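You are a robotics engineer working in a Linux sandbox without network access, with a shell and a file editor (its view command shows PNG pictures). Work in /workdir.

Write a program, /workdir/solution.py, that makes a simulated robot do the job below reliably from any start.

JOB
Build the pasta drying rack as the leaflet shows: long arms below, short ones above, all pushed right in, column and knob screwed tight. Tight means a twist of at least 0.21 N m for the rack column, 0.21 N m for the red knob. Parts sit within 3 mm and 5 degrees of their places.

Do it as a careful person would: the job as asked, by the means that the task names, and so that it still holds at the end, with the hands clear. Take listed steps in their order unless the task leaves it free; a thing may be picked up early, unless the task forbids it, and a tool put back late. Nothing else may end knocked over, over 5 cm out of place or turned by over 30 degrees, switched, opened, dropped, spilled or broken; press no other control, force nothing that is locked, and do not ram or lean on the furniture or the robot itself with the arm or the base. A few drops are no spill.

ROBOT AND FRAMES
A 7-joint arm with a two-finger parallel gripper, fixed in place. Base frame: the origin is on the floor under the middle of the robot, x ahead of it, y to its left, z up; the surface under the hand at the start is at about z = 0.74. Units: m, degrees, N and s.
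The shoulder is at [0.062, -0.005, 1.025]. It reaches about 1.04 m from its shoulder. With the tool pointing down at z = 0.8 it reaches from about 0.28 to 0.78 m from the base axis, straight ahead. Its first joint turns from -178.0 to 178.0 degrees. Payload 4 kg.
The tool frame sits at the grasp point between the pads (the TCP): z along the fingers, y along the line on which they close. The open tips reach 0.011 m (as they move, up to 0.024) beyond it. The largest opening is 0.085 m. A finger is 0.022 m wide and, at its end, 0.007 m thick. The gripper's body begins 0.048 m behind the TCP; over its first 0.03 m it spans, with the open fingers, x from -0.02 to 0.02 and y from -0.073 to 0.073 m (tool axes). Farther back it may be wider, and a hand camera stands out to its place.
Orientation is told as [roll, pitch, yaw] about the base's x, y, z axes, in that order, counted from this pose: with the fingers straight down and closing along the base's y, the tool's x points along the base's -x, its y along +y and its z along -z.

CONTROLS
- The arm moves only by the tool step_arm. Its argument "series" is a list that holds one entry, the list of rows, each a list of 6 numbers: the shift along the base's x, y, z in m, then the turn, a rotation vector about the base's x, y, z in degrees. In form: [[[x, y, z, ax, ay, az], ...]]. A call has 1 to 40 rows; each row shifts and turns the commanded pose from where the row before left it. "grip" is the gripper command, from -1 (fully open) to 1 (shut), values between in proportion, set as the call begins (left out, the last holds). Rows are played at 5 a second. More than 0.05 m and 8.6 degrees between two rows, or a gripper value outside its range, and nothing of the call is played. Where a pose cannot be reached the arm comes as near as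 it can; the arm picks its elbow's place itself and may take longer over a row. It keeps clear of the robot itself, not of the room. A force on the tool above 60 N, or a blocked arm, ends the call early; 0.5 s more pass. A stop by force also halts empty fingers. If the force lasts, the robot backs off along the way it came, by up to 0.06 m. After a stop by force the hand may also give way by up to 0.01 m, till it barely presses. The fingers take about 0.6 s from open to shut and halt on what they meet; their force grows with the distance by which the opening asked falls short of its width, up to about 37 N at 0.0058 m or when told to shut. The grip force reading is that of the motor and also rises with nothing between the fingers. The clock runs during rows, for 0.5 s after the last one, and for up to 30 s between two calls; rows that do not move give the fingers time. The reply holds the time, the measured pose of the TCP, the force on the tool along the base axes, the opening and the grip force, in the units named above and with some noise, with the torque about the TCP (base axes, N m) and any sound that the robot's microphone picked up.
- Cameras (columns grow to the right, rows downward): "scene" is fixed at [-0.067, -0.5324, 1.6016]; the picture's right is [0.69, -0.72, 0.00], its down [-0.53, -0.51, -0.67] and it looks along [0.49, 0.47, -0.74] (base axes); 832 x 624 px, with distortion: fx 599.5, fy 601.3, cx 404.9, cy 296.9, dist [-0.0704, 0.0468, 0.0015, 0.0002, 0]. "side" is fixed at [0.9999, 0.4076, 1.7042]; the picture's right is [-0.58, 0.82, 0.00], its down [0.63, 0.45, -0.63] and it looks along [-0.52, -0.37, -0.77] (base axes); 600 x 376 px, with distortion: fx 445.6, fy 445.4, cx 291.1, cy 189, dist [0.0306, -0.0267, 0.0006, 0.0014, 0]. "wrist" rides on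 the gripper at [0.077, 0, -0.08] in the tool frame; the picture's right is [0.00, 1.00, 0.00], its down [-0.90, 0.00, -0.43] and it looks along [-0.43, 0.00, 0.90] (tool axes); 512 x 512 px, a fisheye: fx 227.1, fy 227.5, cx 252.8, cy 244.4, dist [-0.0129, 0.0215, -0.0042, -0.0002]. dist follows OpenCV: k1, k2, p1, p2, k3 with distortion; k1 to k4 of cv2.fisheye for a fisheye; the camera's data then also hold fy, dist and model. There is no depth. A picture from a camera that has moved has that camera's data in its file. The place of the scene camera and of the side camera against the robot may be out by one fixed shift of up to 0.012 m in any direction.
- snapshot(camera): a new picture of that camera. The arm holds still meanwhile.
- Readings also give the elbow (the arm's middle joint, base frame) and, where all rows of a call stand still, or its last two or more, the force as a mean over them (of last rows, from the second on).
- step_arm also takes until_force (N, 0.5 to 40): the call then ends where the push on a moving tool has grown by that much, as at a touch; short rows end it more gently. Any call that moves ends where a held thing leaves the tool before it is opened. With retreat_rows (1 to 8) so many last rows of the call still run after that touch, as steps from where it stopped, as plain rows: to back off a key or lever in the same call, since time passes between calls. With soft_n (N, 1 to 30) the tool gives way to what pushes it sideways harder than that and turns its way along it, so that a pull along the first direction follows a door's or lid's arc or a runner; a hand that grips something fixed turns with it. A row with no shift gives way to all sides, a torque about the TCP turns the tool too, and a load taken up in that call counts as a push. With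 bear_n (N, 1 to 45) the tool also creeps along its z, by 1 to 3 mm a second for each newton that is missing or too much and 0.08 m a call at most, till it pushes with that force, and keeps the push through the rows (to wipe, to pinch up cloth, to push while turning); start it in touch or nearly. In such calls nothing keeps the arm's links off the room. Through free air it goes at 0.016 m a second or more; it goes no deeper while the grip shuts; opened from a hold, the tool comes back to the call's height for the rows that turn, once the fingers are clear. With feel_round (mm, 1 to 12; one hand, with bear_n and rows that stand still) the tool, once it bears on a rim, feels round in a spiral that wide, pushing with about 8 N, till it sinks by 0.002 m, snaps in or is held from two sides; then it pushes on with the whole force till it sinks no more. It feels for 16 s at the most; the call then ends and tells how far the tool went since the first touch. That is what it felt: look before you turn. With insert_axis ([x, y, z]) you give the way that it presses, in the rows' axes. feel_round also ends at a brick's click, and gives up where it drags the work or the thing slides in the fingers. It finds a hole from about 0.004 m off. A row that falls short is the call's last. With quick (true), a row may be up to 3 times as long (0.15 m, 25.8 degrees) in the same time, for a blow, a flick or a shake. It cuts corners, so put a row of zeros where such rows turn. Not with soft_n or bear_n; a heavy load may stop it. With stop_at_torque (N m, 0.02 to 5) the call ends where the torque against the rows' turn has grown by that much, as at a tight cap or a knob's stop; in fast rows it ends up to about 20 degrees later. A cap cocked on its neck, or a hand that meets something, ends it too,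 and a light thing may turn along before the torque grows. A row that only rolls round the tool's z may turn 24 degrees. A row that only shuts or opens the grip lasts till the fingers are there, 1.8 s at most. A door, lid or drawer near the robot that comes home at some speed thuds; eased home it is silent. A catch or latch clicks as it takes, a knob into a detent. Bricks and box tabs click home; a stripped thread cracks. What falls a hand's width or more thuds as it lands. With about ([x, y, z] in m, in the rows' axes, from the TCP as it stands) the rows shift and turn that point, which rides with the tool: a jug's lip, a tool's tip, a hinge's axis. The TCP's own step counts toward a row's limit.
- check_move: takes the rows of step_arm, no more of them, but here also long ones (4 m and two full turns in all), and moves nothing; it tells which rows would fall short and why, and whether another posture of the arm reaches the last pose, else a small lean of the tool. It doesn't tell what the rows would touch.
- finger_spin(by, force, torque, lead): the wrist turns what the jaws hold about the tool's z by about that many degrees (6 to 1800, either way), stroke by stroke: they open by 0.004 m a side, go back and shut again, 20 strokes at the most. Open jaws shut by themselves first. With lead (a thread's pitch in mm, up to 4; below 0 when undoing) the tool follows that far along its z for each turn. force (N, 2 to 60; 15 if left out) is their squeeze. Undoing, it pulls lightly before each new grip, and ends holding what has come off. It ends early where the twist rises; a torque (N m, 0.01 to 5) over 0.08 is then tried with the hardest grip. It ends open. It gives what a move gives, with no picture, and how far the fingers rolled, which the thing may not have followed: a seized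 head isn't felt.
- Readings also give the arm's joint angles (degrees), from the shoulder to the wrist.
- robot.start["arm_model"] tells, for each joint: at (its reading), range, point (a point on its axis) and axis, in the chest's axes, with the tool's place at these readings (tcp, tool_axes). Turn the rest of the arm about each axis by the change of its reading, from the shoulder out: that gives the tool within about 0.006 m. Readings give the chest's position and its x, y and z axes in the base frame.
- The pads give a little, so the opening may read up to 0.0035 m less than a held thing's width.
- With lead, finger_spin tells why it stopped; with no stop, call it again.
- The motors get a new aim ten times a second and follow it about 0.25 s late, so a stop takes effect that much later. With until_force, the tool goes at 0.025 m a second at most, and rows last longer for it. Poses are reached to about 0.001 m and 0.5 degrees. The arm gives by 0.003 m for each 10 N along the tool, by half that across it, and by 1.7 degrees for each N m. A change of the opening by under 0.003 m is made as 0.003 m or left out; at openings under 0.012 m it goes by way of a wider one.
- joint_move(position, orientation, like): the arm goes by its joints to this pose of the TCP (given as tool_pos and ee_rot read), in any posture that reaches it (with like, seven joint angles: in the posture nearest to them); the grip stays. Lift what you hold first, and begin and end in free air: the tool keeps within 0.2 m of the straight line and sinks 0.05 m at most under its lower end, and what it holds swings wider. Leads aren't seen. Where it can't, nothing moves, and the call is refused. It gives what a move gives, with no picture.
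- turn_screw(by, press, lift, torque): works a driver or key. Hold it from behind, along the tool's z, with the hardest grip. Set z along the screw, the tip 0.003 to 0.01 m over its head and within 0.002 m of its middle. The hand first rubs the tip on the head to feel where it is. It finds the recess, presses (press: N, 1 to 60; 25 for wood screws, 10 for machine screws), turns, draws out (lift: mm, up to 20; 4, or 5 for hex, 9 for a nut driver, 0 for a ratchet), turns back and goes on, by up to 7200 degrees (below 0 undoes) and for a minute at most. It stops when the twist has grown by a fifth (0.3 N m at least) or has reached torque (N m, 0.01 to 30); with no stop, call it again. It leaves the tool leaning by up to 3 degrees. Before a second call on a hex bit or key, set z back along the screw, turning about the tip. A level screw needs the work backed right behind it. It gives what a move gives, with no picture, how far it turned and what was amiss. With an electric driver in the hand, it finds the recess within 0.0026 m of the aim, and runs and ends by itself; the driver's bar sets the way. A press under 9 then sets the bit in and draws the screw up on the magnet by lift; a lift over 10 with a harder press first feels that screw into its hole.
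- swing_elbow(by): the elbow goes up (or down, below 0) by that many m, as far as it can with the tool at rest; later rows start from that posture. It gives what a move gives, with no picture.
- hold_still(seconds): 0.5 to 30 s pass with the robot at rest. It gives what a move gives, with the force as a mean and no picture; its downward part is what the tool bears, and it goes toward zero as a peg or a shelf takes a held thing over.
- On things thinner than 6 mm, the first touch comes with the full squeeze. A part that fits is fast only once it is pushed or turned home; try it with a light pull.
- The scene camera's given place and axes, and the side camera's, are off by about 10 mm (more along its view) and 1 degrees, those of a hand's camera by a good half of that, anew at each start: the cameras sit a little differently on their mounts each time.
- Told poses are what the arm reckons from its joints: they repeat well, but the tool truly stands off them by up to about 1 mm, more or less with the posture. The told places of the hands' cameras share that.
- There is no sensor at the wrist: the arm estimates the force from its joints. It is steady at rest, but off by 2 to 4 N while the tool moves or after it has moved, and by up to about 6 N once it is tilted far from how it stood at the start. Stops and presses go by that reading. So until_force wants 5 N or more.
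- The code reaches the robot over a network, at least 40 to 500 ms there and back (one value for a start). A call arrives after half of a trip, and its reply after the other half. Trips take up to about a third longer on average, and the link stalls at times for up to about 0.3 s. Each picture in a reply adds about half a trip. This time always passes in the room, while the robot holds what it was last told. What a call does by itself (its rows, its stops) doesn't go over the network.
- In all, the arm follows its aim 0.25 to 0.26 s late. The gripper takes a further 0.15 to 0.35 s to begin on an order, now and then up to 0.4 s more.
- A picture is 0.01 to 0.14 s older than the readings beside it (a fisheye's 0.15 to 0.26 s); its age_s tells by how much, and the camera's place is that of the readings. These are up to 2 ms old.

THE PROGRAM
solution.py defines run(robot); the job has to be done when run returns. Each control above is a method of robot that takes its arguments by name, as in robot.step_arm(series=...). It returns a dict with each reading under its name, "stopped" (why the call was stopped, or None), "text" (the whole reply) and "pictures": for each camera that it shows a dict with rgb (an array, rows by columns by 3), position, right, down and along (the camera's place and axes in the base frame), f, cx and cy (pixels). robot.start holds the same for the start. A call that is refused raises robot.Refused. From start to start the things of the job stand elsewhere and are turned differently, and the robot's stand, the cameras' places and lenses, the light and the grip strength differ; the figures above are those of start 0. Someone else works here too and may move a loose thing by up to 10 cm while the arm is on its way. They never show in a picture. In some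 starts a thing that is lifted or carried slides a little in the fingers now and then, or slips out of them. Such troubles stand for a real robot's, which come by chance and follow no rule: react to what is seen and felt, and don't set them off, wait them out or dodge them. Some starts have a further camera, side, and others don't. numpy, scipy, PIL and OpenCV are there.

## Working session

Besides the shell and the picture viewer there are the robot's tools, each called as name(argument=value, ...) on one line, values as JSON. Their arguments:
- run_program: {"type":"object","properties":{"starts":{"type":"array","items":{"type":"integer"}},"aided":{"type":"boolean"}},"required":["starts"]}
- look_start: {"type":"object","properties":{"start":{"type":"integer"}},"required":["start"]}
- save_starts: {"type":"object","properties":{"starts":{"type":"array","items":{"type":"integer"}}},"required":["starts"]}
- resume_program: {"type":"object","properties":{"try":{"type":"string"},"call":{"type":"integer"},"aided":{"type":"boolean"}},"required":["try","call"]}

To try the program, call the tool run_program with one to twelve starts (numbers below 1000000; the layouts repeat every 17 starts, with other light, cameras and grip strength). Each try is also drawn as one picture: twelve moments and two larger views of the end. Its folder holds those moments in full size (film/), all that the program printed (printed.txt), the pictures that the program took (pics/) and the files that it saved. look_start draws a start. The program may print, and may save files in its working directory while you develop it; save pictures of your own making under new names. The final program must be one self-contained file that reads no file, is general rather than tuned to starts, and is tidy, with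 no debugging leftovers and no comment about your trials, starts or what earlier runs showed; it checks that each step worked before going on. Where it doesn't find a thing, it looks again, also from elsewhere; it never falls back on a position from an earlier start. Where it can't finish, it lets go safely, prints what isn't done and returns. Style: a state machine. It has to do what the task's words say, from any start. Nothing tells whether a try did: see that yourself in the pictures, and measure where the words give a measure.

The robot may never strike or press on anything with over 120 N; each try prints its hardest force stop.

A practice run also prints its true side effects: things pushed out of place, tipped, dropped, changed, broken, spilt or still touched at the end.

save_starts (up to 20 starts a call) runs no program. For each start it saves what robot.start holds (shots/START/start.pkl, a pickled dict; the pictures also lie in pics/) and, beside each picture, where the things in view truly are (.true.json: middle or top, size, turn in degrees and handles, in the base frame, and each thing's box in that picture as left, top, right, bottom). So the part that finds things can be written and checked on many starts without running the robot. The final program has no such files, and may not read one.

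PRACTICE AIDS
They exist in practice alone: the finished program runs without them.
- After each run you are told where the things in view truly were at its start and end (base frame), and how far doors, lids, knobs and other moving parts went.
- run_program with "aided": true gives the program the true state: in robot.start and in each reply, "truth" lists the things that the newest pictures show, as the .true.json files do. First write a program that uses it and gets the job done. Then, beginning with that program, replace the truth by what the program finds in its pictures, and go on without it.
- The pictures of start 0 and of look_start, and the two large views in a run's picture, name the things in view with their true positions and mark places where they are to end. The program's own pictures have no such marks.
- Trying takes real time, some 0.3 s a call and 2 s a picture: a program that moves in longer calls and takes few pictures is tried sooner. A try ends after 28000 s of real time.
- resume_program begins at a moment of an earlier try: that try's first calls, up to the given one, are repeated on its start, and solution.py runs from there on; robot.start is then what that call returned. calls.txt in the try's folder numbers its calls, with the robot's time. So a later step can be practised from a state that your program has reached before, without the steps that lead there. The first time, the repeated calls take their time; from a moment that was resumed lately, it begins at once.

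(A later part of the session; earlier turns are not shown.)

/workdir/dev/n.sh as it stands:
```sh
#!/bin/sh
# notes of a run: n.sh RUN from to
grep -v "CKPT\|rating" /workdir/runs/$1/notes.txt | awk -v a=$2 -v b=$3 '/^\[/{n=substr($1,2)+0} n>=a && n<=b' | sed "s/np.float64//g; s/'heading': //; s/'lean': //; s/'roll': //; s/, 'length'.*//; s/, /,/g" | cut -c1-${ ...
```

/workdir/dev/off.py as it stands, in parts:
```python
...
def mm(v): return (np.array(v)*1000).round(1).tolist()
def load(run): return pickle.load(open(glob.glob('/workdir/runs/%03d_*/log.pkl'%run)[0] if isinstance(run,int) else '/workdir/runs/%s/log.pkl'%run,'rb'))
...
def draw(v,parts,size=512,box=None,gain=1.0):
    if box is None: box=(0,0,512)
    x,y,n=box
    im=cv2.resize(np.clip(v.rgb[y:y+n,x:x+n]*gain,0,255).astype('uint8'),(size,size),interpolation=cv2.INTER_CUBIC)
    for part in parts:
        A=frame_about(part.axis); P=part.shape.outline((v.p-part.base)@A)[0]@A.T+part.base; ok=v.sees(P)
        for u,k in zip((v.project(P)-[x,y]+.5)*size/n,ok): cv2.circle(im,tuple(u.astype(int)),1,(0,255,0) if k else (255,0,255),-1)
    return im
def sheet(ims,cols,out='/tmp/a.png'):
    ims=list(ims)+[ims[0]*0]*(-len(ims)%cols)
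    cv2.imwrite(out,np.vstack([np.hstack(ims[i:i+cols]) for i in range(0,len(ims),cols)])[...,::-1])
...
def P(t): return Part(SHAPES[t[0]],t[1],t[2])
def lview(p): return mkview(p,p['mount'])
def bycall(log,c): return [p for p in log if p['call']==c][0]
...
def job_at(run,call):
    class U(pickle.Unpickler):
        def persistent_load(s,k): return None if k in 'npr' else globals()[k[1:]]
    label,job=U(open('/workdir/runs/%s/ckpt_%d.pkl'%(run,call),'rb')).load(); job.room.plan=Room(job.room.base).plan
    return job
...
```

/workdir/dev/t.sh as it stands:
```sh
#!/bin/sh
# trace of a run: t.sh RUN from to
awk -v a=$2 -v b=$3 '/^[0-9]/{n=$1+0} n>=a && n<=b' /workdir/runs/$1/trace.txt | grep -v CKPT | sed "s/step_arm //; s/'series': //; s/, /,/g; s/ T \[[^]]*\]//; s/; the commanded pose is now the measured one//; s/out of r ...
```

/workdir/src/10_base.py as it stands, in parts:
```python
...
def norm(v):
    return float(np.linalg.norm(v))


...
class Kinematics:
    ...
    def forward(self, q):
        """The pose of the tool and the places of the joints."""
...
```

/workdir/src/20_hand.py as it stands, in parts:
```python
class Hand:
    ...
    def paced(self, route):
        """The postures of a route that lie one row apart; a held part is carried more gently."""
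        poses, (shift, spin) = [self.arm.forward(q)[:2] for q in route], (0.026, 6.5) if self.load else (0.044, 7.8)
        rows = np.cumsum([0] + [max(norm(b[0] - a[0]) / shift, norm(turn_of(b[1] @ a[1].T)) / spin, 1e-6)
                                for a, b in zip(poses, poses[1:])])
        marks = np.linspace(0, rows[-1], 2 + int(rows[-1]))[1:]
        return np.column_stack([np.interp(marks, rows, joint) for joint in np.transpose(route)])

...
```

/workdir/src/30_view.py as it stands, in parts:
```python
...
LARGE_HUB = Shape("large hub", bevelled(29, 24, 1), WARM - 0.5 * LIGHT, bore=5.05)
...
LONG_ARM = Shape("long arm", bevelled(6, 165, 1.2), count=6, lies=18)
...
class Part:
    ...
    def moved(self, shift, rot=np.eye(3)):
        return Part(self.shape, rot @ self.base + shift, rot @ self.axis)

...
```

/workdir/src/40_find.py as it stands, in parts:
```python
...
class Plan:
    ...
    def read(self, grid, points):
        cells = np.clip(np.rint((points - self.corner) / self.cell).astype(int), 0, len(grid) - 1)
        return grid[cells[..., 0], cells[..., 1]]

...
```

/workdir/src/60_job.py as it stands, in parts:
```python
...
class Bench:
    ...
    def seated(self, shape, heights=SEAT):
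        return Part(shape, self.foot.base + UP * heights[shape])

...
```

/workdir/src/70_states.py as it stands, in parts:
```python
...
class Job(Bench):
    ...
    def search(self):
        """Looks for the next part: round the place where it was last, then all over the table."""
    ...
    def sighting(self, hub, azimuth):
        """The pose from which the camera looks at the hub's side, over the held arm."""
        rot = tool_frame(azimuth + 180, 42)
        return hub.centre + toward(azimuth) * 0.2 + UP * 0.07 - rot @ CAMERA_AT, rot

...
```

```bash
cd /workdir; sh dev/t.sh 035_start60 114 134 250; sh dev/t.sh 035_start60 160 171 250;  sh dev/t.sh 035_start60 202 213 250; grep -h "in hand" runs/035*/notes.txt | grep -v "None" | awk '{print}' | sed 's/, /,/g' | awk '{ if ($6+0>1.0) print }' | cut -c1-170
```

```text
114 {(1,[0,0,0,0,0,0.0]),'grip': 0.48235294117647065} -> t 435.9 [0.4702,0.3201,0.9388] [-0.2,40,-75.4] F [-0.5,-1.1,-3.7] op 0.0221 0.1 q [9,34,-10,95,-42,57,113] 
115 {(18,[-243.3,153.8,-123.8,-34.5,-4.3,-21.2])} -> t 441.6 [0.2269,0.4732,0.8152] [0.1,8,-100.6] F [0.3,-1,-1.7] op 0.0221 0.1 q [74,37,6,102,-9,33,18] 
116   pic 20
#  seen [-0.9,0.3,-0.0] 0.81 1.11
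117 {(3,[-0.8,0.3,-10,0,-0,0.4])} -> t 443.5 [0.226,0.4738,0.8045] [0.1,8,-100.6] F [0,0.5,-0.2] op 0.0221 0.0 q [74,38,6,103,-9,32,18] 
118 {(3,[-0.5,0.5,0.3,0,0,-0.0])} -> t 444.9 [0.2261,0.4739,0.8047] [0.1,8,-100.6] F [0.2,0.4,-0.1] op 0.0221 0.0 q [74,38,6,103,-9,32,18] 
119 {(3,[-0.5,0.4,0.2,0,-0,0.0])} -> t 446.3 [0.2252,0.475,0.8056] [0.1,8,-100.6] F [-0.1,0.3,-0.7] op 0.0221 0.0 q [74,38,6,102,-9,32,18] 
120 {(6,[0.1,-0.5,-30.6,0,0,0.0]),'until_force': 12} -> t 448.8 [0.2256,0.4742,0.7745] [0.1,8,-100.6] F [-0.4,-1.9,-2.5] op 0.0221 0.0 q [73,42,5,104,-10,27,18] 
121 {(1,[0,0,0,0,0,0.0]),'grip': 1.0} -> t 450.1 [0.2256,0.474,0.7744] [0.1,8,-100.6] F [-0.3,-1.8,-2.4] op 0.012 38.7 q [73,42,5,104,-10,27,18] 
#  gripped 0.012 [0.3,-0.5,-0.6] [-0.31 -1.73 -2.46]
122 {(4,[0,0,40,0,0,0.0])} -> t 451.8 [0.2254,0.4744,0.8147] [0.1,8,-100.6] F [-0.1,-0.4,-1.5] op 0.012 38.9 q [74,37,6,102,-9,33,17] 
123 {(23,[49,20.7,45.9,0.4,-51.7,-100.5])} -> t 457.3 [0.274,0.4954,0.8601] [0.4,42,150.6] F [-1.7,-2.4,1.4] op 0.012 39.2 q [109,61,48,72,-1,71,-105] 
124 swing_elbow {'by': 0.3} -> t 459.6 [0.2743,0.4952,0.8603] [0.4,42,150.6] F [-1.1,-1.7,0.5] op 0.012 39.0 q [92,54,11,71,30,76,-126] OOR: row 1
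125   pic 21
#  foot [0.9,-1.1,-0.0] 0.58
#  far -0.4 0.98 -0.4
126 {(7,[50.1,-0.8,60,17.6,29.9,-0.8])} -> t 462.4 [0.324,0.4944,0.9204] [-0.1,7.2,149.3] F [-1.2,-0.7,-1.0] op 0.012 38.1 q [64,40,-2,72,9,69,-100] 
127   pic 22
#  in hand [-0.5,-0.8,-3.1] [-1.4,-0.9,3.0] 2.2 0.96 0.96 err ([-0.2,-0.3,-0.6],-4,-5.4) ([0.8,-1.1,-0.5],-4,-2.3)
#  hub [0.4,-1,-0.1] [-0.3  0.6] 0.65 az err -0.4 err ([-0.5,-0.7,0.2],0)
128 {(4,[1.8,-28.9,-3.3,-0.6,-1.1,-0.0])} -> t 464.7 [0.3261,0.4651,0.9175] [0.1,8.4,149.4] F [-1.2,-0.5,-0.7] op 0.012 38.6 q [64,37,-2,78,10,66,-100] 
129 {(3,[6.9,-4,0.1,0,0,-0.0])} -> t 466.1 [0.333,0.4614,0.9171] [0.1,8.4,149.4] F [-1,-1.7,0.1] op 0.012 38.6 q [63,37,-2,78,10,66,-99] 
130 {(3,[0.2,0.3,0.1,0,0,-0.0])} -> t 467.5 [0.333,0.4614,0.9171] [0.1,8.4,149.4] F [-1.1,-1.7,-0.1] op 0.012 38.7 q [63,37,-2,78,10,66,-99] 
131 {(3,[0.2,0.3,0.1,0,0,-0.0])} -> t 468.9 [0.333,0.4614,0.9171] [0.1,8.4,149.4] F [-1,-1.7,-0.2] op 0.012 38.9 q [63,37,-2,78,10,66,-99] 
132 {(3,[0.2,0.3,0.1,0,0,-0.0])} -> t 470.2 [0.3333,0.4621,0.9172] [0.1,8.4,149.4] F [-0.7,-0.8,-0.1] op 0.012 38.9 q [63,38,-2,78,10,66,-99] 
133 {(12,[24.2,-14.3,0.2,0,0,0.0]),'until_force': 6} -> t 472.1 [0.3376,0.4597,0.9177] [0.1,8.1,149.7] F [-0.8,-0.8,-1.2] op 0.012 38.7 q [62,37,-2,78,10,66,-98] stopped in row 5: the force on the tool changed by as much as was asked; the commanded p
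#  in -1.3 -0.3 True
134 {(4,[-21.6,12.6,-0,0,0,0.0])} -> t 473.7 [0.316,0.4725,0.9171] [-0.1,8.5,149.5] F [1.4,-1.8,-0.7] op 0.012 38.6 q [65,38,-2,78,10,66,-101] 
160 {(5,[-0.1,0,50,-0.6,0.2,0.2])} -> t 519.0 [0.2261,0.4776,0.8233] [0.3,7.8,-100.8] F [-0.7,-0.8,0.0] op 0.0223 0.1 q [62,38,-12,100,11,35,-1] 
# rating 10.1
# take long arm [229.4,494,757.8] {'heading': 0,'lean': 8,'roll': 0,'length': np.float64(0.065),'width': None}
161 {(1,[0,0,0,0,0,0.0]),'grip': 0.48235294117647065} -> t 520.5 [0.2261,0.4776,0.8231] [0.3,7.8,-100.8] F [-0.5,-0.8,0.0] op 0.0223 0.1 q [62,38,-12,100,11,35,-1] 
162 {(3,[-0.4,-2.8,-8.4,0,0.1,0.0])} -> t 521.9 [0.2261,0.475,0.8149] [0.3,7.8,-100.8] F [0.2,-0.3,0.5] op 0.0223 0.1 q [62,38,-11,101,11,34,-1] 
163   pic 27
#  seen [1.2,4.1,-0.0] 0.79 1.08
164 {(3,[1.1,4.1,-10,0,-0,-0.3])} -> t 523.9 [0.2268,0.479,0.8046] [0.3,7.8,-100.8] F [0.7,-1.9,-0.5] op 0.0223 0.0 q [63,40,-11,101,12,33,-1] 
165 {(5,[-0,-0.5,-29.6,0,0,0.0]),'until_force': 12} -> t 526.2 [0.2273,0.4777,0.7752] [0.3,7.8,-100.8] F [0,0,1.9] op 0.0223 0.1 q [64,43,-10,102,12,28,-2] 
166 {(1,[0,0,0,0,0,0.0]),'grip': 1.0} -> t 527.6 [0.2273,0.4779,0.7754] [0.3,7.8,-100.8] F [-0.1,-0.3,2.1] op 0.012 39.0 q [64,43,-10,102,12,28,-2] 
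#  gripped 0.012 [0.5,-0.6,0.4] [ 0.1  -0.24  2.04]
167 {(4,[0,0,40,0,0,0.0])} -> t 529.3 [0.2276,0.4783,0.8148] [0.3,7.8,-100.8] F [-0.2,-0.4,-1.1] op 0.012 38.7 q [62,39,-12,101,11,34,-1] 
168 {(23,[46.6,17.6,45.4,0.4,-51.6,-100.2])} -> t 534.8 [0.2736,0.4962,0.8608] [0.3,42,150.5] F [-3,-1.6,-0.3] op 0.012 38.7 q [103,58,35,71,11,72,-113] 
169 swing_elbow {'by': 0.3} -> t 536.3 [0.2737,0.4962,0.8611] [0.2,41.9,149.9] F [-2.1,-0.4,0.7] op 0.012 39.2 q [98,56,23,71,20,74,-120] OOR: row 1
170   pic 28
#  foot [1.2,-1.1,-0.0] 0.57
#  far 0.0 0.96 -1.0
171 {(7,[49.8,-3.1,60.2,17.6,30.1,0.2])} -> t 539.2 [0.3236,0.4935,0.9207] [-0.1,7.2,150.0] F [-0.5,-0.9,-1.7] op 0.012 38.2 q [71,40,10,73,1,68,-94] 
202 {(4,[-0.3,0,50,-0.2,0.1,0.6])} -> t 590.9 [0.2275,0.4796,0.8277] [0.4,7.9,-100.9] F [-1.1,1.1,-1.6] op 0.0216 0.1 q [65,37,-8,100,7,36,3] 
# rating 10.2
# take long arm [231.2,497.9,757.9] {'heading': 0,'lean': 8,'roll': 0,'length': np.float64(0.065),'width': None}
203 {(1,[0,0,0,0,0,0.0]),'grip': 0.48235294117647065} -> t 592.4 [0.2274,0.4795,0.8275] [0.4,7.9,-100.9] F [-1.2,1.1,-1.5] op 0.0216 0.1 q [65,37,-8,100,7,36,3] 
204 {(3,[0.3,-2,-12.3,0.3,0.3,0.0])} -> t 593.8 [0.2275,0.4782,0.8158] [-0.1,7.9,-101.0] F [-1.6,-1.1,-0.6] op 0.0216 0.0 q [64,38,-8,101,6,34,3] 
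205   pic 34
#  seen [1.2,2.2,-0.0] 0.83 0.93
206 {(3,[1.1,2.2,-10,-0,0,-0.3])} -> t 595.7 [0.2286,0.4799,0.8049] [-0.1,7.9,-101.0] F [-2.1,-1.4,0.0] op 0.0216 0.1 q [64,39,-8,101,7,32,3] 
207 {(5,[-0,0.7,-29.9,0,0,0.0]),'until_force': 12} -> t 598.1 [0.2286,0.4805,0.7749] [-0.1,7.9,-101.0] F [0.4,-0.8,0.4] op 0.0216 0.1 q [65,43,-7,102,7,28,3] 
208 {(1,[0,0,0,0,0,0.0]),'grip': 1.0} -> t 599.9 [0.2287,0.4806,0.7751] [-0.1,7.9,-101.0] F [0.2,-0.8,0.4] op 0.012 38.9 q [65,43,-7,102,7,28,3] 
#  gripped 0.012 [0.1,-0,0.1] [ 0.33 -0.68  0.42]
209 {(4,[0,0,40,0,-0,-0.0])} -> t 601.5 [0.2287,0.4804,0.8155] [-0.1,7.9,-101.0] F [-1.4,-0.1,-2.4] op 0.012 39.1 q [64,38,-8,100,7,34,3] 
210 {(23,[44.8,14.4,45.7,0.4,-51.6,-100.0])} -> t 607.1 [0.2738,0.4949,0.8608] [0.3,42,150.4] F [-2,-3.8,0.5] op 0.012 39.2 q [106,59,40,72,6,72,-110] 
211 swing_elbow {'by': 0.3} -> t 608.8 [0.2739,0.4948,0.8611] [0.3,41.9,150.4] F [-2.7,-2,-0.6] op 0.012 38.5 q [96,55,20,71,23,74,-122] OOR: row 1
212   pic 35
#  foot [1.5,-0.7,-0.0] 0.57
#  far -1.5 0.97 -0.5
213 {(7,[53,1.5,60.7,18,30,-1.7])} -> t 611.7 [0.3268,0.4967,0.9218] [0,7.2,148.3] F [0.5,-1.8,0.1] op 0.012 39.1 q [69,41,7,71,3,69,-96] 
[62]  in hand [-1.3,-0.6,2.0] [1.1,-0.5,-0.3] 1.8 0.88 0.92 err ([1.4,-1.0,-0.5],0) ([2.4,-1.3,0.0],0)
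[333]  in hand [-2.4,0.2,1.6] [-1.6,0.0,-0.6] 1.2 0.75 0.87 err ([0.4,0.0,-1.0],0,-1.6) ([2.1,0.1,0.2],0,-1.6)
[356]  in hand [-2.5,-0.1,1.6] [-1.1,0.0,-2.5] 2.2 0.83 0.92 err ([0.5,0.1,-0.6],-1,-1.3) ([2.3,0.1,-0.5],-1,-3.3)
[184]  in hand [1.2,0.8,-1.1] [-1.5,1.1,5.8] 2.6 0.89 0.93 err ([0.4,-0.2,-3.0],-2,-6.9) ([-0.2,0.8,-0.8],-2,-0.9)
[280]  in hand [0.9,0.2,-0.8] [0.4,0.2,-1.3] 1.1 0.65 0.71 err ([0.6,-0.7,0.5],0) ([0.4,-0.6,-0.8],0)
[299]  in hand [1.0,0.4,-1.1] [1.7,0.4,-1.0] 1.8 0.74 0.82 err ([0.0,1.1,-0.4],0) ([-0.4,0.0,-1.7],0)
[352]  in hand [1.3,0.3,-0.1] [2.0,0.3,0.4] 1.3 0.67 0.71 err ([-0.7,2.3,-0.4],1) ([-0.7,0.9,-1.4],1)
[67]  in hand [-0.4,-0.2,2.4] [1.4,-0.2,0.6] 1.4 0.78 0.85 err ([1.8,-1.0,-1.6],0) ([2.3,-1.1,-0.2],0)
[307]  in hand [0.9,-0.1,-0.9] [-0.6,-0.1,3.0] 2.1 0.88 0.91 err ([0.2,-0.5,-0.5],0,-2.6) ([-0.4,-0.6,0.4],0,0.5)
[127]  in hand [-0.5,-0.8,-3.1] [-1.4,-0.9,3.0] 2.2 0.96 0.96 err ([-0.2,-0.3,-0.6],-4,-5.4) ([0.8,-1.1,-0.5],-4,-2.3)
[138]  in hand [-0.1,-0.6,-2.8] [-1.0,-0.7,2.9] 2.0 0.96 0.96 err ([0.3,-0.5,-1.0],-4,-6.3) ([0.9,-1.1,-0.9],-4,-3.2)
[149]  in hand [2.0,-0.5,-3.3] [0.7,-0.6,4.6] 2.8 0.92 0.96 err ([1.9,-0.5,-0.6],-5,-6.5) ([0.5,-1.0,-0.1],-5,-2.0)
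[172]  in hand [-1.1,-0.3,-2.5] [-1.9,-0.4,2.7] 1.8 0.96 0.96 err ([-1.3,-0.1,-0.9],-3,-5.1) ([0.2,-0.4,-0.6],-3,-2.1)
[182]  in hand [0.8,-0.9,-1.9] [0.3,-0.9,1.4] 1.1 0.96 0.97 err ([1.1,-0.1,-0.8],-3,-5.1) ([0.6,-1.0,-1.1],-3,-3.8)
[193]  in hand [0.8,-0.9,-2.1] [0.4,-1.1,1.2] 1.2 0.96 0.97 err ([1.2,0.0,-0.4],-4,-4.1) ([0.7,-1.0,-0.9],-4,-2.9)
[34]  in hand [0.8,0.2,-0.3] [0.4,0.2,-0.5] 1.3 0.61 0.67 err ([-0.8,0.0,-0.6],0) ([-0.8,0.4,-1.3],0)
```

```bash
cd /workdir; cat > /tmp/x18.py <<'EOF'
exec(open('/workdir/dev/off.py').read())
log=load('035_start60'); ims=[]
for c in (116,125,127,163,170,172,205,212,214):
    p=bycall(log,c); v=lview(p)
    held=P(p['load']) if p['load'] else min([P(x) for x in p['loose']],key=lambda q:norm(q.centre-p['tool_pos']))
    t=min([t for t in p['truth'] if 'long' in t['name']],key=lambda t:norm(np.array(t['centre'])-held.centre))
    print(c,'belief',mm(held.centre),round(np.degrees(np.arcsin(held.axis[2])),1),t)
    ims.append(draw(v,[held],400))
sheet(ims,3)
EOF
python3 /tmp/x18.py | cut -c1-330; ls runs/035_start60/film
```

```text
116 belief [229.9, 493.7, 757.8] -0.0 {'name': 'long rack arm', 'centre': [0.228, 0.493, 0.758], 'size': [0.012, 0.012, 0.165], 'yaw': -10.0, 'tilt': 90, 'foot_top_z': [0.752, 0.764]}
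125 belief [297.0, 482.3, 858.0] 34.0 {'name': 'long rack arm', 'centre': [0.297, 0.482, 0.857], 'size': [0.012, 0.012, 0.165], 'yaw': -120.0, 'tilt': 121, 'foot_top_z': [0.81, 0.904]}
127 belief [341.3, 484.2, 903.6] -0.8 {'name': 'long rack arm', 'centre': [0.341, 0.484, 0.903], 'size': [0.012, 0.012, 0.165], 'yaw': -121.0, 'tilt': 86, 'foot_top_z': [0.891, 0.914]}
163 belief [229.4, 494.0, 757.8] 0.0 {'name': 'long rack arm', 'centre': [0.23, 0.497, 0.758], 'size': [0.012, 0.012, 0.165], 'yaw': -11.0, 'tilt': 90, 'foot_top_z': [0.752, 0.764]}
170 belief [296.8, 482.7, 858.0] 34.1 {'name': 'long rack arm', 'centre': [0.296, 0.483, 0.857], 'size': [0.012, 0.012, 0.165], 'yaw': -120.0, 'tilt': 121, 'foot_top_z': [0.809, 0.905]}
172 belief [341.1, 483.4, 902.9] -0.6 {'name': 'long rack arm', 'centre': [0.34, 0.484, 0.902], 'size': [0.012, 0.012, 0.165], 'yaw': -120.0, 'tilt': 87, 'foot_top_z': [0.891, 0.913]}
205 belief [231.2, 497.9, 757.9] -0.0 {'name': 'long rack arm', 'centre': [0.232, 0.499, 0.758], 'size': [0.012, 0.012, 0.165], 'yaw': -11.0, 'tilt': 90, 'foot_top_z': [0.752, 0.764]}
212 belief [296.6, 481.8, 857.9] 34.0 {'name': 'long rack arm', 'centre': [0.296, 0.482, 0.857], 'size': [0.012, 0.012, 0.165], 'yaw': -120.0, 'tilt': 124, 'foot_top_z': [0.806, 0.909]}
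214 belief [343.5, 486.4, 904.3] -0.7 {'name': 'long rack arm', 'centre': [0.342, 0.487, 0.904], 'size': [0.012, 0.012, 0.165], 'yaw': -122.0, 'tilt': 89, 'foot_top_z': [0.897, 0.911]}
00_0s.png
01_52s.png
02_104s.png
03_141s.png
04_181s.png
05_356s.png
06_483s.png
07_598s.png
08_748s.png
09_924s.png
10_1141s.png
11_1418s.png
```

View /tmp/a.png

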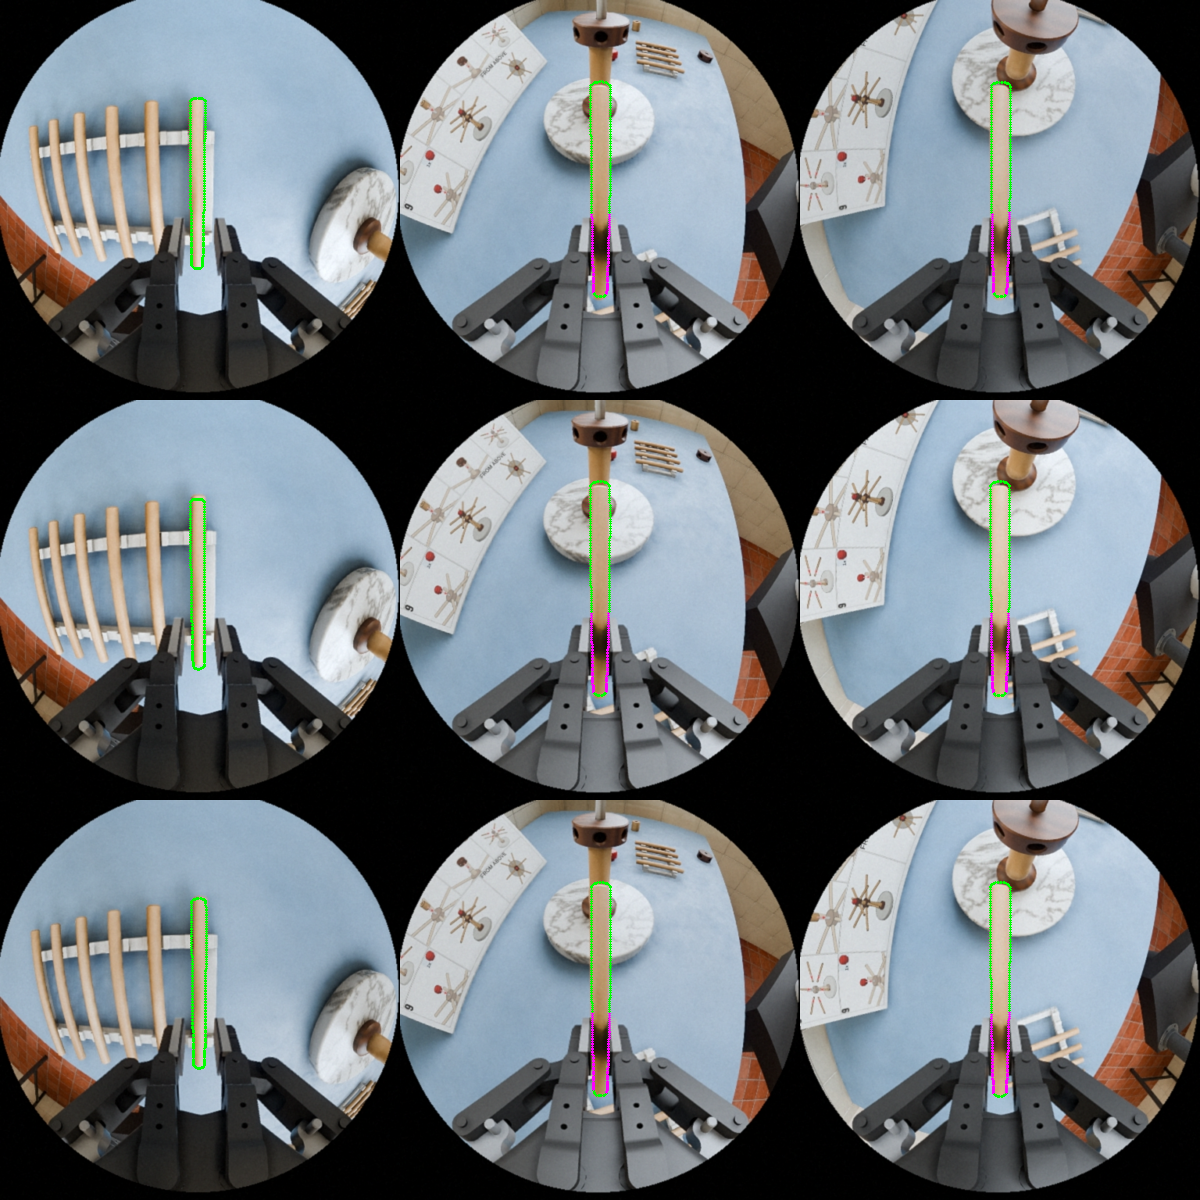

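```bash
cd /workdir; ls runs/035_start60/ckpt_1[0-3]*; cat > /tmp/x19.py <<'EOF'
exec(open('/workdir/dev/off.py').read())
job=job_at('035_start60',122); hand=job.hand
goal=job.sighting(job.seated(LARGE_HUB),job.station)
route=hand.paced(hand.route(*goal))
for q in route:
    p,rot=hand.arm.forward(q)[:2]; a=hand.load.moved(p,rot)
    print(q.round(),mm(p),'tail',mm(a.base),'tip',mm(a.top))
print([ (x.shape.name,mm(x.base),mm(x.top)) for x in job.room.loose if x.shape is LONG_ARM])
EOF
python3 /tmp/x19.py;  sh dev/n.sh 035_start60 400 440 220; sh dev/n.sh 035_start45 380 415 220
```

```text
runs/035_start60/ckpt_104.pkl
runs/035_start60/ckpt_111.pkl
runs/035_start60/ckpt_113.pkl
runs/035_start60/ckpt_122.pkl
[ 70.  34.   0. 101.  -2.  36.  11.] [222.2, 472.9, 840.5] tail [210.7, 411.8, 823.9] tip [241.1, 574.0, 823.9]
[ 70.  32.   0. 101.  -2.  40.  11.] [220.8, 469.1, 865.9] tail [209.4, 408.0, 849.3] tip [239.7, 570.2, 849.3]
[71. 32.  0. 99. -0. 43.  5.] [220.0, 467.3, 870.8] tail [204.3, 406.8, 855.8] tip [245.9, 566.4, 851.7]
[72. 33.  0. 97.  2. 45. -4.] [220.2, 467.0, 865.8] tail [198.3, 407.9, 852.9] tip [256.4, 562.0, 843.3]
[ 73.  34.   0.  96.   4.  47. -12.] [221.1, 466.7, 861.3] tail [193.2, 409.8, 850.0] tip [267.5, 556.5, 836.2]
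[ 74.  36.   0.  94.   7.  50. -21.] [222.7, 466.5, 857.3] tail [189.2, 412.6, 847.0] tip [278.9, 550.1, 830.7]
[ 75.  37.   0.  92.   9.  52. -29.] [224.9, 466.4, 853.9] tail [186.1, 416.1, 843.9] tip [290.2, 542.9, 826.9]
[ 76.  39.   0.  90.  11.  54. -37.] [227.6, 466.6, 851.0] tail [184.1, 420.3, 840.7] tip [301.4, 535.2, 824.9]
[ 77.  40.   0.  89.  13.  56. -45.] [230.6, 467.0, 848.8] tail [183.0, 425.3, 837.3] tip [312.1, 527.2, 824.7]
[ 78.  41.   0.  87.  16.  58. -53.] [234.0, 467.7, 847.1] tail [183.0, 430.9, 833.8] tip [322.2, 519.0, 826.2]
[ 79.  43.   0.  85.  18.  61. -61.] [237.6, 468.7, 845.9] tail [183.9, 437.0, 830.3] tip [331.4, 510.8, 829.3]
[ 79.  44.   0.  84.  20.  63. -68.] [241.3, 470.1, 845.3] tail [185.7, 443.7, 826.7] tip [339.6, 502.7, 833.9]
[ 80.  45.   0.  82.  22.  65. -76.] [245.2, 471.7, 845.2] tail [188.4, 450.8, 823.2] tip [346.6, 494.9, 839.8]
[ 81.  46.   0.  81.  24.  67. -83.] [249.0, 473.8, 845.6] tail [192.0, 458.4, 819.9] tip [352.3, 487.4, 846.7]
[ 82.  47.   0.  79.  26.  69. -91.] [252.7, 476.1, 846.5] tail [196.4, 466.2, 817.0] tip [356.5, 480.3, 854.5]
[ 83.  49.   0.  78.  28.  71. -98.] [256.3, 478.7, 847.8] tail [201.6, 474.3, 814.4] tip [359.3, 473.6, 862.8]
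[  84.   50.    0.   76.   30.   73. -105.] [259.8, 481.6, 849.6] tail [207.3, 482.6, 812.5] tip [360.7, 467.4, 871.4]
[  85.   51.    0.   75.   32.   74. -112.] [263.0, 484.8, 851.8] tail [213.6, 491.1, 811.1] tip [360.6, 461.8, 880.1]
[  85.   52.    0.   73.   34.   76. -119.] [265.9, 488.2, 854.4] tail [220.3, 499.7, 810.6] tip [359.1, 456.6, 888.7]
[  86.   53.    0.   72.   36.   78. -126.] [268.5, 491.8, 857.4] tail [227.3, 508.3, 810.9] tip [356.3, 452.0, 896.9]
[  87.   54.    0.   70.   37.   80. -132.] [272.0, 495.5, 860.6] tail [235.4, 516.7, 812.1] tip [353.9, 448.3, 904.4]
[('long arm', [139.3, 426.9, 757.8], [168.1, 589.4, 757.8]), ('long arm', [63.1, 440.5, 757.8], [93.4, 602.7, 757.8]), ('long arm', [178.7, 419.5, 757.8], [205.0, 582.4, 757.8]), ('long arm', [102.9, 433.5, 757.8], [129.2, 596.4, 757.8]), ('long arm', [25.0, 447.1, 757.8], [55.8, 609.2, 757.8])]
[401]  gripped 0.012 [-0.2,-0.4,0.5] [-0.55 -0.55 -2.2 ]
[405]  foot [0.2,0.3,-0.0] 0.81
[405]  far 0.0 0.98 1.8
[407]  in hand [0.2,0.5,-0.0] [0.1,0.6,0.2] 0.1 0.82 0.84 err ([-0.8,0.4,0.6],0,-1.4) ([-1.0,1.0,0.6],0,-1.3)
[407]  hub [0.3,-0.0,0.0] [-2.   0.1] 0.72 az err 1.8 err ([-0.4,-1.5,1.1],3)
[413]  in 8.5 -1.1 True
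[414]  swung -90.1 None
[415]  in 9.9 -2.2 True
[419]  arm out by 5.6 droop -3.7 turn 0.7 0.81 err ([6.4,0.8,-3.8],-4,-8.8)
[421]  arm out by 6.0 droop -4.7 turn -0.9 0.86 err ([6.4,0.8,-3.8],-4,-8.8)
[424]  regrip 0.92 err ([1.8,1.3,-1.3],-4,-3.7)
[429]  in 13.9 -2.8 True
[430]  swung 0.2 None
[431]  in 17.1 -9.6 True
[435]  arm out by -0.4 droop -2.4 turn 0.3 0.77 err ([0.4,0.1,-1.8],-3,-5.8)
[435] take short arm [585.8,140.2,757.8] {0,20,0
[439]  seen [-0.4,-0.2,-0.0] 0.8 1.09
[381]  gripped 0.0121 [0.2,-0.2,-0.0] [-0.71  0.12 -0.04]
[385]  foot [-0.6,1.0,-0.0] 0.91
[385]  far 0.0 0.98 0.7
[387]  in hand [-0.7,0.4,-0.4] [-0.7,0.6,-0.2] 0.1 0.85 0.86 err ([-0.9,-0.5,-0.9],0,-0.7) ([-0.2,-0.0,-1.0],0,-0.7)
[387]  hub [0.2,0.2,-0.0] [-0.3  0.1] 0.71 az err 0.7 err ([-0.5,-0.6,-0.5],0)
[391]  in 9.6 -0.8 True
[392]  swung 0.3 None
[393]  in 10.1 1.6 True
[397]  arm out by 5.4 droop -2.9 turn 0.1 0.79 err ([5.7,0.6,-3.5],-4,-7.5)
[399]  arm out by 5.4 droop -4.2 turn -1.0 0.82 err ([5.7,0.6,-3.5],-4,-7.5)
[402]  regrip 0.96 err ([1.4,-0.3,-0.9],-4,-2.3)
[407]  in 16.6 -3.6 False
[409]  swung -0.2 None
[410]  in 16.7 -3.7 False
[415]  arm out by -0.0 droop -1.7 turn 0.6 0.82 err ([0.1,0.6,-2.5],-2,-4.5)
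```

```bash
cd /workdir; cat > /tmp/x20.py <<'EOF'
import re,glob,numpy as np
rows=[]
for f in sorted(glob.glob('/workdir/runs/03[345]*/notes.txt')):
    L=open(f).read().split('\n'); name=None
    for i,l in enumerate(L):
        m=re.search(r'take (\w+ \w+)',l)
        if m: name=m.group(1)
        m=re.search(r'in hand \[(.*?)\] \[(.*?)\] (\S+) (\S+) (\S+) err \(\[(.*?)\], (\S+), (\S+)\) \(\[(.*?)\], (\S+), (\S+)\)',l)
        if m:
            nxt=[x for x in L[i+1:i+8] if re.search(r'\]  in -?\d|TROUBLE',x)]
            hub=re.search(r'az err (\S+) err \(\[(.*?)\]',L[i+1]+L[i+2])
            rows.append((name,float(m.group(8)),float(m.group(11)),f.split('/')[-2][4:]+l.split(']')[0],nxt[0].split(']')[1][:22] if nxt else '',m.group(6),hub and hub.groups()))
for n in ('long arm','short arm'):
    r=[x for x in rows if x[0]==n]; a=np.array([x[1:3] for x in r])
    print(n,len(r),'was',a[:,0].mean().round(2),a[:,0].std().round(2),'seen',a[:,1].mean().round(2),a[:,1].std().round(2))
    for x in r:
        if abs(x[1])>1.9 or abs(x[2])>1.9 or not re.search(r'in 1[4-9]',x[4]): print('  ',x[1:])
EOF
python3 /tmp/x20.py
```

```text
long arm 102 was -1.6 1.83 seen -1.3 1.29
   (-2.0, -1.2, 'start34[191', '  in 16.6 -6.3 True', '-0.4, -0.2, 0.2', ('-0.5', '0.6, -0.4, -0.0'))
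   (-0.8, -0.2, 'start34[233', '', '0.3, 0.4, 0.1', ('-1.4', '0.4, -0.3, -0.1'))
   (-3.4, -1.3, 'start34[315', '  in -1.5 -1.1 True', '-0.4, 0.3, -1.7', ('0.1', '0.6, -0.5, -0.0'))
   (-3.3, -2.7, 'start34[324', '  in 14.7 0.5 True', '2.0, 0.4, -2.2', ('-0.5', '1.0, -0.2, -0.1'))
   (-2.6, -2.3, 'start35[163', '  in 17.3 -1.3 True', '-0.1, 0.1, -0.6', ('1.6', '0.4, -0.3, -0.5'))
   (0.6, 0.2, 'start36[137', '  in 9.3 -0.2 True', '-0.0, -0.1, 1.3', ('1.9', '-0.8, -0.8, 1.0'))
   (-2.5, -2.6, 'start38[143', '  in 16.5 -0.5 True', '0.2, 0.0, -2.1', ('-0.6', '0.1, 0.3, -1.7'))
   (-2.6, -2.9, 'start38[165', '  in 16.7 -1.7 True', '1.0, 0.5, -1.9', ('-0.1', '0.1, 0.5, -1.8'))
   (-3.3, -3.5, 'start38[185', '  in 16.2 -7.5 True', '0.9, 0.3, -1.8', ('0.1', '0.1, 0.6, -1.7'))
   (-2.1, -2.2, 'start38[209', '  in 16.3 -1.3 True', '0.6, -0.0, -1.5', ('-0.2', '0.0, 0.7, -1.8'))
   (-2.0, -1.7, 'start38[229', '  in 16.2 -6.6 False', '0.9, 0.1, -2.1', ('-0.9', '0.0, 0.6, -0.8'))
   (-3.4, -3.6, 'start38[253', '  in 16.9 -7.8 True', '0.2, -0.1, -1.6', ('-1.1', '0.1, 1.0, -1.7'))
   (-6.1, -2.9, 'start39[237', '  in -3.6 0.6 True', '0.2, -0.2, -0.5', ('-0.1', '-0.1, 0.7, 0.4'))
   (-5.9, -2.3, 'start39[246', '  in -3.9 0.2 True', '3.8, 0.0, -0.1', ('-0.5', '-0.3, 0.3, 0.4'))
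   (-6.5, -2.8, 'start39[255', '  in -4.2 0.5 True', '3.3, -0.3, 0.0', ('0.5', '-0.3, 0.2, 0.4'))
   (-4.6, -5.6, 'start46[137', '  in 17.0 -1.6 True', '1.5, 0.2, -1.6', ('-0.5', '-0.4, 0.3, -1.5'))
   (-5.1, -5.2, 'start46[160', '  in 16.6 -1.6 True', '0.7, 0.7, -1.3', ('-0.2', '0.0, 0.7, -1.5'))
   (-2.9, -3.5, 'start46[196', '  in 16.8 -0.4 True', '0.2, 0.6, -0.7', ('-0.5', '-0.1, 1.0, -0.5'))
   (-3.3, -3.3, 'start46[217', '  in 16.6 -2.1 True', '0.5, 0.2, -1.9', ('-1.4', '-0.0, 0.8, -0.6'))
   (-3.9, -4.1, 'start46[257', '  in 16.1 -1.4 True', '0.6, -0.3, -1.8', ('-1.2', '-0.5, -0.3, -1.4'))
   (-1.1, -2.0, 'start44[154', '  in 17.1 -0.8 True', '0.2, 0.1, 0.3', ('-0.8', '0.2, 1.4, 0.1'))
   (-3.1, -2.2, 'start44[176', '  in -1.6 0.3 True', '0.8, -0.7, -1.2', ('0.5', '0.3, 1.6, -0.2'))
   (-6.9, -0.9, 'start44[184', ' TROUBLE the long arm ', '0.4, -0.2, -3.0', None)
   (-1.6, -2.6, 'start44[199', '  in 16.6 -0.1 True', '0.8, -0.1, 0.1', ('0.5', '0.0, 1.1, -0.1'))
   (-2.5, -1.5, 'start45[163', '  in 16.9 -3.1 True', '-0.5, -0.1, -0.9', ('-1.0', '-0.4, 0.3, -0.5'))
   (-2.1, -1.5, 'start47[157', '  in 17.5 -6.3 True', '-0.6, -0.4, 0.0', ('-2.0', '0.7, 0.1, -0.2'))
   (-2.2, -2.2, 'start47[252', '  in 17.5 -2.2 True', '0.7, 0.1, -0.3', ('-1.6', '1.0, -0.6, 0.1'))
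   (-2.0, -2.0, 'start50[143', '  in 17.0 -6.0 True', '0.2, 0.3, -1.3', ('-0.3', '0.7, 0.9, -0.9'))
   (-1.8, -2.0, 'start50[250', '  in 16.7 -0.9 True', '0.6, 0.6, -1.3', ('0.1', '0.4, 0.8, -0.9'))
   (-5.4, -2.3, 'start60[127', '  in -1.3 -0.3 True', '-0.2, -0.3, -0.6', ('-0.4', '-0.5, -0.7, 0.2'))
   (-6.3, -3.2, 'start60[138', '  in -1.9 -3.2 True', '0.3, -0.5, -1.0', ('-0.8', '-0.3, -0.5, 0.3'))
   (-6.5, -2.0, 'start60[149', '  in -2.4 -1.7 True', '1.9, -0.5, -0.6', ('-0.4', '-0.5, -0.3, 0.2'))
   (-5.1, -2.1, 'start60[172', '  in -1.5 -0.9 True', '-1.3, -0.1, -0.9', ('-1.0', '-0.2, -0.3, 0.3'))
   (-5.1, -3.8, 'start60[182', '  in -1.4 -2.0 True', '1.1, -0.1, -0.8', ('-0.4', '-0.5, -0.4, 0.2'))
   (-4.1, -2.9, 'start60[193', '  in -1.3 -1.5 True', '1.2, 0.0, -0.4', ('-1.0', '-0.7, -0.4, 0.3'))
   (-2.1, -0.8, 'start60[255', '  in 16.6 -4.3 True', '-1.3, -0.4, -0.5', ('-0.4', '-0.6, -0.4, 0.1'))
short arm 58 was -1.22 1.18 seen -1.01 1.22
   (-2.0, -2.2, 'start34[382', '  in 16.2 -6.2 True', '0.4, -0.1, -0.2', ('-0.8', '0.3, -0.5, -0.0'))
   (-2.1, -1.9, 'start35[320', '  in 16.7 -6.2 True', '0.3, 0.3, -0.7', ('-0.2', '1.2, 0.1, -0.3'))
   (-1.9, -2.2, 'start35[345', '  in 16.3 -1.6 True', '1.2, -0.1, -0.5', ('0.4', '0.6, 0.2, -0.5'))
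   (-2.3, -2.1, 'start38[315', ' TROUBLE the short arm', '0.5, 0.5, -2.1', None)
   (-2.9, -1.8, 'start38[333', '  in 16.7 -7.5 True', '1.0, 0.2, -2.3', ('-0.5', '0.6, 0.8, -1.6'))
   (-2.0, -2.0, 'start38[358', '  in 15.1 -1.8 True', '-0.3, 0.6, -2.0', ('-0.8', '0.1, 0.8, -1.8'))
   (-2.5, -2.7, 'start38[407', '  in 15.8 -2.1 True', '0.3, -0.3, -2.1', ('0.2', '-0.3, 1.1, -1.7'))
   (-2.0, -2.4, 'start39[337', '  in 16.0 -1.0 True', '-0.2, -0.1, 0.4', ('0.8', '-0.0, 0.1, 0.6'))
   (0.8, 2.0, 'start39[383', ' TROUBLE the short arm', '-1.1, -0.3, 0.3', None)
   (0.7, 2.3, 'start39[399', ' TROUBLE the short arm', '-0.0, 0.1, 0.6', None)
   (-3.6, -2.9, 'start46[321', '  in 15.5 -0.3 True', '-0.4, -0.1, -1.5', ('0.2', '-0.9, 0.2, -1.5'))
   (-3.2, -2.7, 'start46[346', '  in 16.1 -2.4 True', '0.7, -0.4, -1.5', ('1.7', '-0.4, -0.3, -1.6'))
   (-3.2, 0.2, 'start46[400', '  in 15.7 -2.0 True', '0.6, -0.0, -2.4', ('1.6', '-0.9, 0.1, -0.7'))
   (-1.3, -3.3, 'start41[356', '  in 13.2 0.4 True', '0.5, 0.1, -0.6', ('1.0', '-0.1, 1.4, -0.3'))
   (-1.7, -2.0, 'start44[412', '  in 15.4 -3.4 True', '1.3, -0.4, -0.1', ('0.1', '0.3, 0.8, -0.0'))
   (-1.9, -2.3, 'start44[436', '  in 16.1 -4.4 True', '2.1, -0.1, -0.0', ('1.7', '0.4, 0.7, 0.1'))
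   (-2.0, -1.8, 'start45[342', '  in 15.4 -2.1 True', '-0.7, -1.0, -0.0', ('1.2', '-0.0, -0.5, -0.7'))
   (-0.7, -0.7, 'start45[387', '  in 9.6 -0.8 True', '-0.9, -0.5, -0.9', ('0.7', '-0.5, -0.6, -0.5'))
   (-2.6, -1.6, 'start47[387', '  in 16.3 -2.9 True', '-0.7, 0.3, -0.2', ('1.3', '1.1, -0.6, 0.0'))
   (-3.6, -2.8, 'start49[391', '  in 15.5 -2.8 True', '0.2, 0.4, -1.8', ('-0.1', '-1.0, -0.3, -0.7'))
   (-2.0, -1.6, 'start49[417', '  in 15.3 -8.3 True', '-0.9, -0.2, -0.9', ('2.7', '-0.6, -0.1, -0.9'))
   (-2.6, 0.5, 'start50[307', '  in 16.0 -4.1 True', '0.2, -0.5, -0.5', ('1.3', '0.4, 0.2, -0.9'))
   (-2.3, -1.2, 'start50[328', '  in 15.9 -2.4 True', '1.0, -0.6, -0.4', ('1.3', '0.6, 0.3, -1.0'))
   (-2.5, -2.3, 'start50[351', '  in 14.0 0.8 True', '0.6, -1.0, -0.6', ('1.7', '0.7, -0.3, -0.9'))
   (-1.4, -1.3, 'start60[407', '  in 8.5 -1.1 True', '-0.8, 0.4, 0.6', ('1.8', '-0.4, -1.5, 1.1'))
```

```bash
cd /workdir; sh dev/n.sh 034_start39 222 275 200; sh dev/t.sh 034_start39 224 238 230; grep -h "take long arm\|take short arm" runs/03[345]*/notes.txt | sed "s/.*'heading'//; s/, 'length.*//" | sort | uniq -c
```

```text
[222]  in 17.1 -0.2 True
[226]  arm out by -0.1 droop -2.0 turn 0.3 0.78 err ([0.1,-0.5,-1.6],-2,-4.6)
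[226] take long arm [466.5,544.4,757.6] {180,20,0
[229]  seen [-0.5,-2.9,0.0] 0.96 1.02
[232]  gripped 0.0122 [0.5,0.1,0.9] [ 1.55 -1.19  1.19]
[235]  foot [1.4,-0.9,-0.0] 0.68
[235]  far 0.4 0.9 -0.6
[237]  in hand [0.5,0.1,-3.5] [-1.9,0.3,2.8] 2.3 0.88 0.91 err ([0.2,-0.2,-0.5],-4,-6.1) ([1.0,0.0,-0.6],-4,-2.9)
[237]  hub [0.1,0.5,0.0] [ 0.5 -0.7] 0.46 az err -0.1 err ([-0.1,0.7,0.4],0)
[241]  in -3.6 0.6 True
[244]  foot [1.4,-1.3,-0.0] 0.69
[244]  far -1.5 0.9 -0.5
[246]  in hand [4.3,-0.1,-2.0] [1.8,0.4,4.4] 2.4 0.83 0.89 err ([3.8,0.0,-0.1],-5,-5.9) ([0.5,0.2,0.1],-5,-2.3)
[246]  hub [0.3,-0.1,0.0] [-0.4 -1. ] 0.45 az err -0.5 err ([-0.3,0.3,0.4],0)
[250]  in -3.9 0.2 True
[253]  foot [1.1,-0.7,-0.0] 0.73
[253]  far -1.5 0.86 0.5
[255]  in hand [2.2,-0.3,-1.3] [0.2,0.2,4.0] 2.0 0.84 0.88 err ([3.3,-0.3,0.0],-4,-6.5) ([1.7,-0.3,0.9],-4,-2.8)
[255]  hub [0.3,0.0,0.0] [ 0.1 -1. ] 0.45 az err 0.5 err ([-0.3,0.2,0.4],0)
[258]  in -4.2 0.5 True
[259] TROUBLE the long arm misses its socket
[263] take long arm [466.0,541.7,757.6] {0,20,0
[266]  seen [5.0,0.7,0.0] 0.89 1.08
[269]  gripped 0.0122 [0.1,-0.3,0.8] [ 0.69 -1.5   2.4 ]
[272]  foot [1.2,-1.0,-0.0] 0.69
[272]  far -1.1 0.9 -0.1
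[274]  in hand [-0.3,-0.5,1.1] [0.4,0.1,-0.7] 0.7 0.89 0.9 err ([-0.2,0.0,0.5],0,0.3) ([-0.3,-0.2,0.7],0,-0.6)
[274]  hub [0.5,0.1,0.1] [ 0.1 -0.9] 0.47 az err -0.1 err ([-0.5,0.2,0.4],0)
224 {(4,[0,0,35,0,0,0.0])} -> t 640.0 [0.3962,0.1894,0.9556] [-0.1,19.1,169.8] F [0.6,-1.7,-0.7] op 0.024 0.1 q [36,9,-6,119,24,42,-68] 
225 {(16,[-50,58.6,37.7,38.2,23.1,-85.0])} -> t 644.1 [0.3466,0.2477,0.9929] [-0.2,-19.5,80.1] F [-0.1,-0.8,-0.3] op 0.024 0.1 q [29,5,0,116,-20,49,-116] 
226   pic 39
#  arm out by -0.1 droop -2.0 turn 0.3 0.78 err ([0.1,-0.5,-1.6],-2,-4.6)
# rating 23.8
# take long arm [466.5,544.4,757.6] {'heading': 180,'lean': 20,'roll': 0,'length': 0.1,'width': None}
227 {(1,[0,0,0,0,0,0.0]),'grip': 0.48235294117647065} -> t 646.2 [0.3466,0.2477,0.9929] [-0.3,-19.5,80.2] F [-0.2,-1,-0.3] op 0.0208 0.1 q [29,5,0,116,-20,49,-116] 
228 {(16,[96.7,297.5,-179.4,-33.9,-27.5,93.2])} -> t 650.1 [0.4432,0.5455,0.8139] [0.2,19.8,177.6] F [1.2,-1.7,0.8] op 0.0208 0.0 q [61,56,-4,65,26,54,-80] 
229   pic 40
#  seen [-0.5,-2.9,0.0] 0.96 1.02
230 {(3,[-0.5,-2.9,-10,0,0,0.1])} -> t 652.0 [0.4426,0.5425,0.8037] [0.2,19.8,177.5] F [0.7,-0.8,0.4] op 0.0208 0.0 q [61,56,-4,66,27,53,-81] 
231 {(5,[0,0.1,-29.9,0,0,0.0]),'until_force': 12} -> t 654.3 [0.4432,0.5426,0.7744] [0.1,19.8,177.5] F [1.7,-0.8,1.2] op 0.0208 0.0 q [62,58,-3,67,27,50,-82] 
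232 {(1,[0,0,0,0,0,0.0]),'grip': 1.0} -> t 655.7 [0.4431,0.5427,0.7747] [0,19.8,177.4] F [1.2,-1.7,2.6] op 0.0122 28.8 q [62,58,-3,67,27,50,-82] 
#  gripped 0.0122 [0.5,0.1,0.9] [ 1.55 -1.19  1.19]
233 {(4,[0,0,40,-0,-0,-0.0])} -> t 657.2 [0.4426,0.5427,0.814] [0.1,19.8,177.5] F [1.3,-1.1,-0.8] op 0.0122 28.4 q [61,55,-3,66,26,54,-80] 
234 {(16,[-0.4,-183.3,46.5,-16.4,-16.4,-66.7])} -> t 661.2 [0.4424,0.3589,0.8607] [0.1,42,110.3] F [0.9,-1.1,1.2] op 0.0122 28.7 q [68,59,16,61,19,88,-131] 
235   pic 41
#  foot [1.4,-0.9,-0.0] 0.68
#  far 0.4 0.9 -0.6
236 {(6,[36,-31.1,59,21.1,7.7,0.4])} -> t 663.7 [0.4781,0.3276,0.9198] [-0.1,19.5,110.4] F [1.2,0.1,0.5] op 0.0122 28.5 q [54,42,11,72,11,75,-118] 
237   pic 42
#  in hand [0.5,0.1,-3.5] [-1.9,0.3,2.8] 2.3 0.88 0.91 err ([0.2,-0.2,-0.5],-4,-6.1) ([1,0,-0.6],-4,-2.9)
#  hub [0.1,0.5,0.0] [ 0.5 -0.7] 0.46 az err -0.1 err ([-0.1,0.7,0.4],0)
238 {(4,[-17.5,-25.3,1.5,0.6,0.2,0.5])} -> t 665.9 [0.461,0.302,0.9208] [0,19,111.0] F [1.5,-0.9,0.0] op 0.0122 28.5 q [54,38,11,79,11,71,-118] 
     21 : 0, 'lean': 20, 'roll': -12
      5 : 0, 'lean': 20, 'roll': -22
     56 : 0, 'lean': 20, 'roll': 0
     22 : 0, 'lean': 20, 'roll': 12
      6 : 0, 'lean': 20, 'roll': 22
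     19 : 0, 'lean': 8, 'roll': 0
      1 : 0, 'lean': 8, 'roll': 12
      1 : 180, 'lean': 0, 'roll': 0
      1 : 180, 'lean': 20, 'roll': -22
     18 : 180, 'lean': 20, 'roll': 0
      5 : 180, 'lean': 20, 'roll': 12
      5 : 180, 'lean': 8, 'roll': 0
      1 : 180, 'lean': 8, 'roll': 12
```

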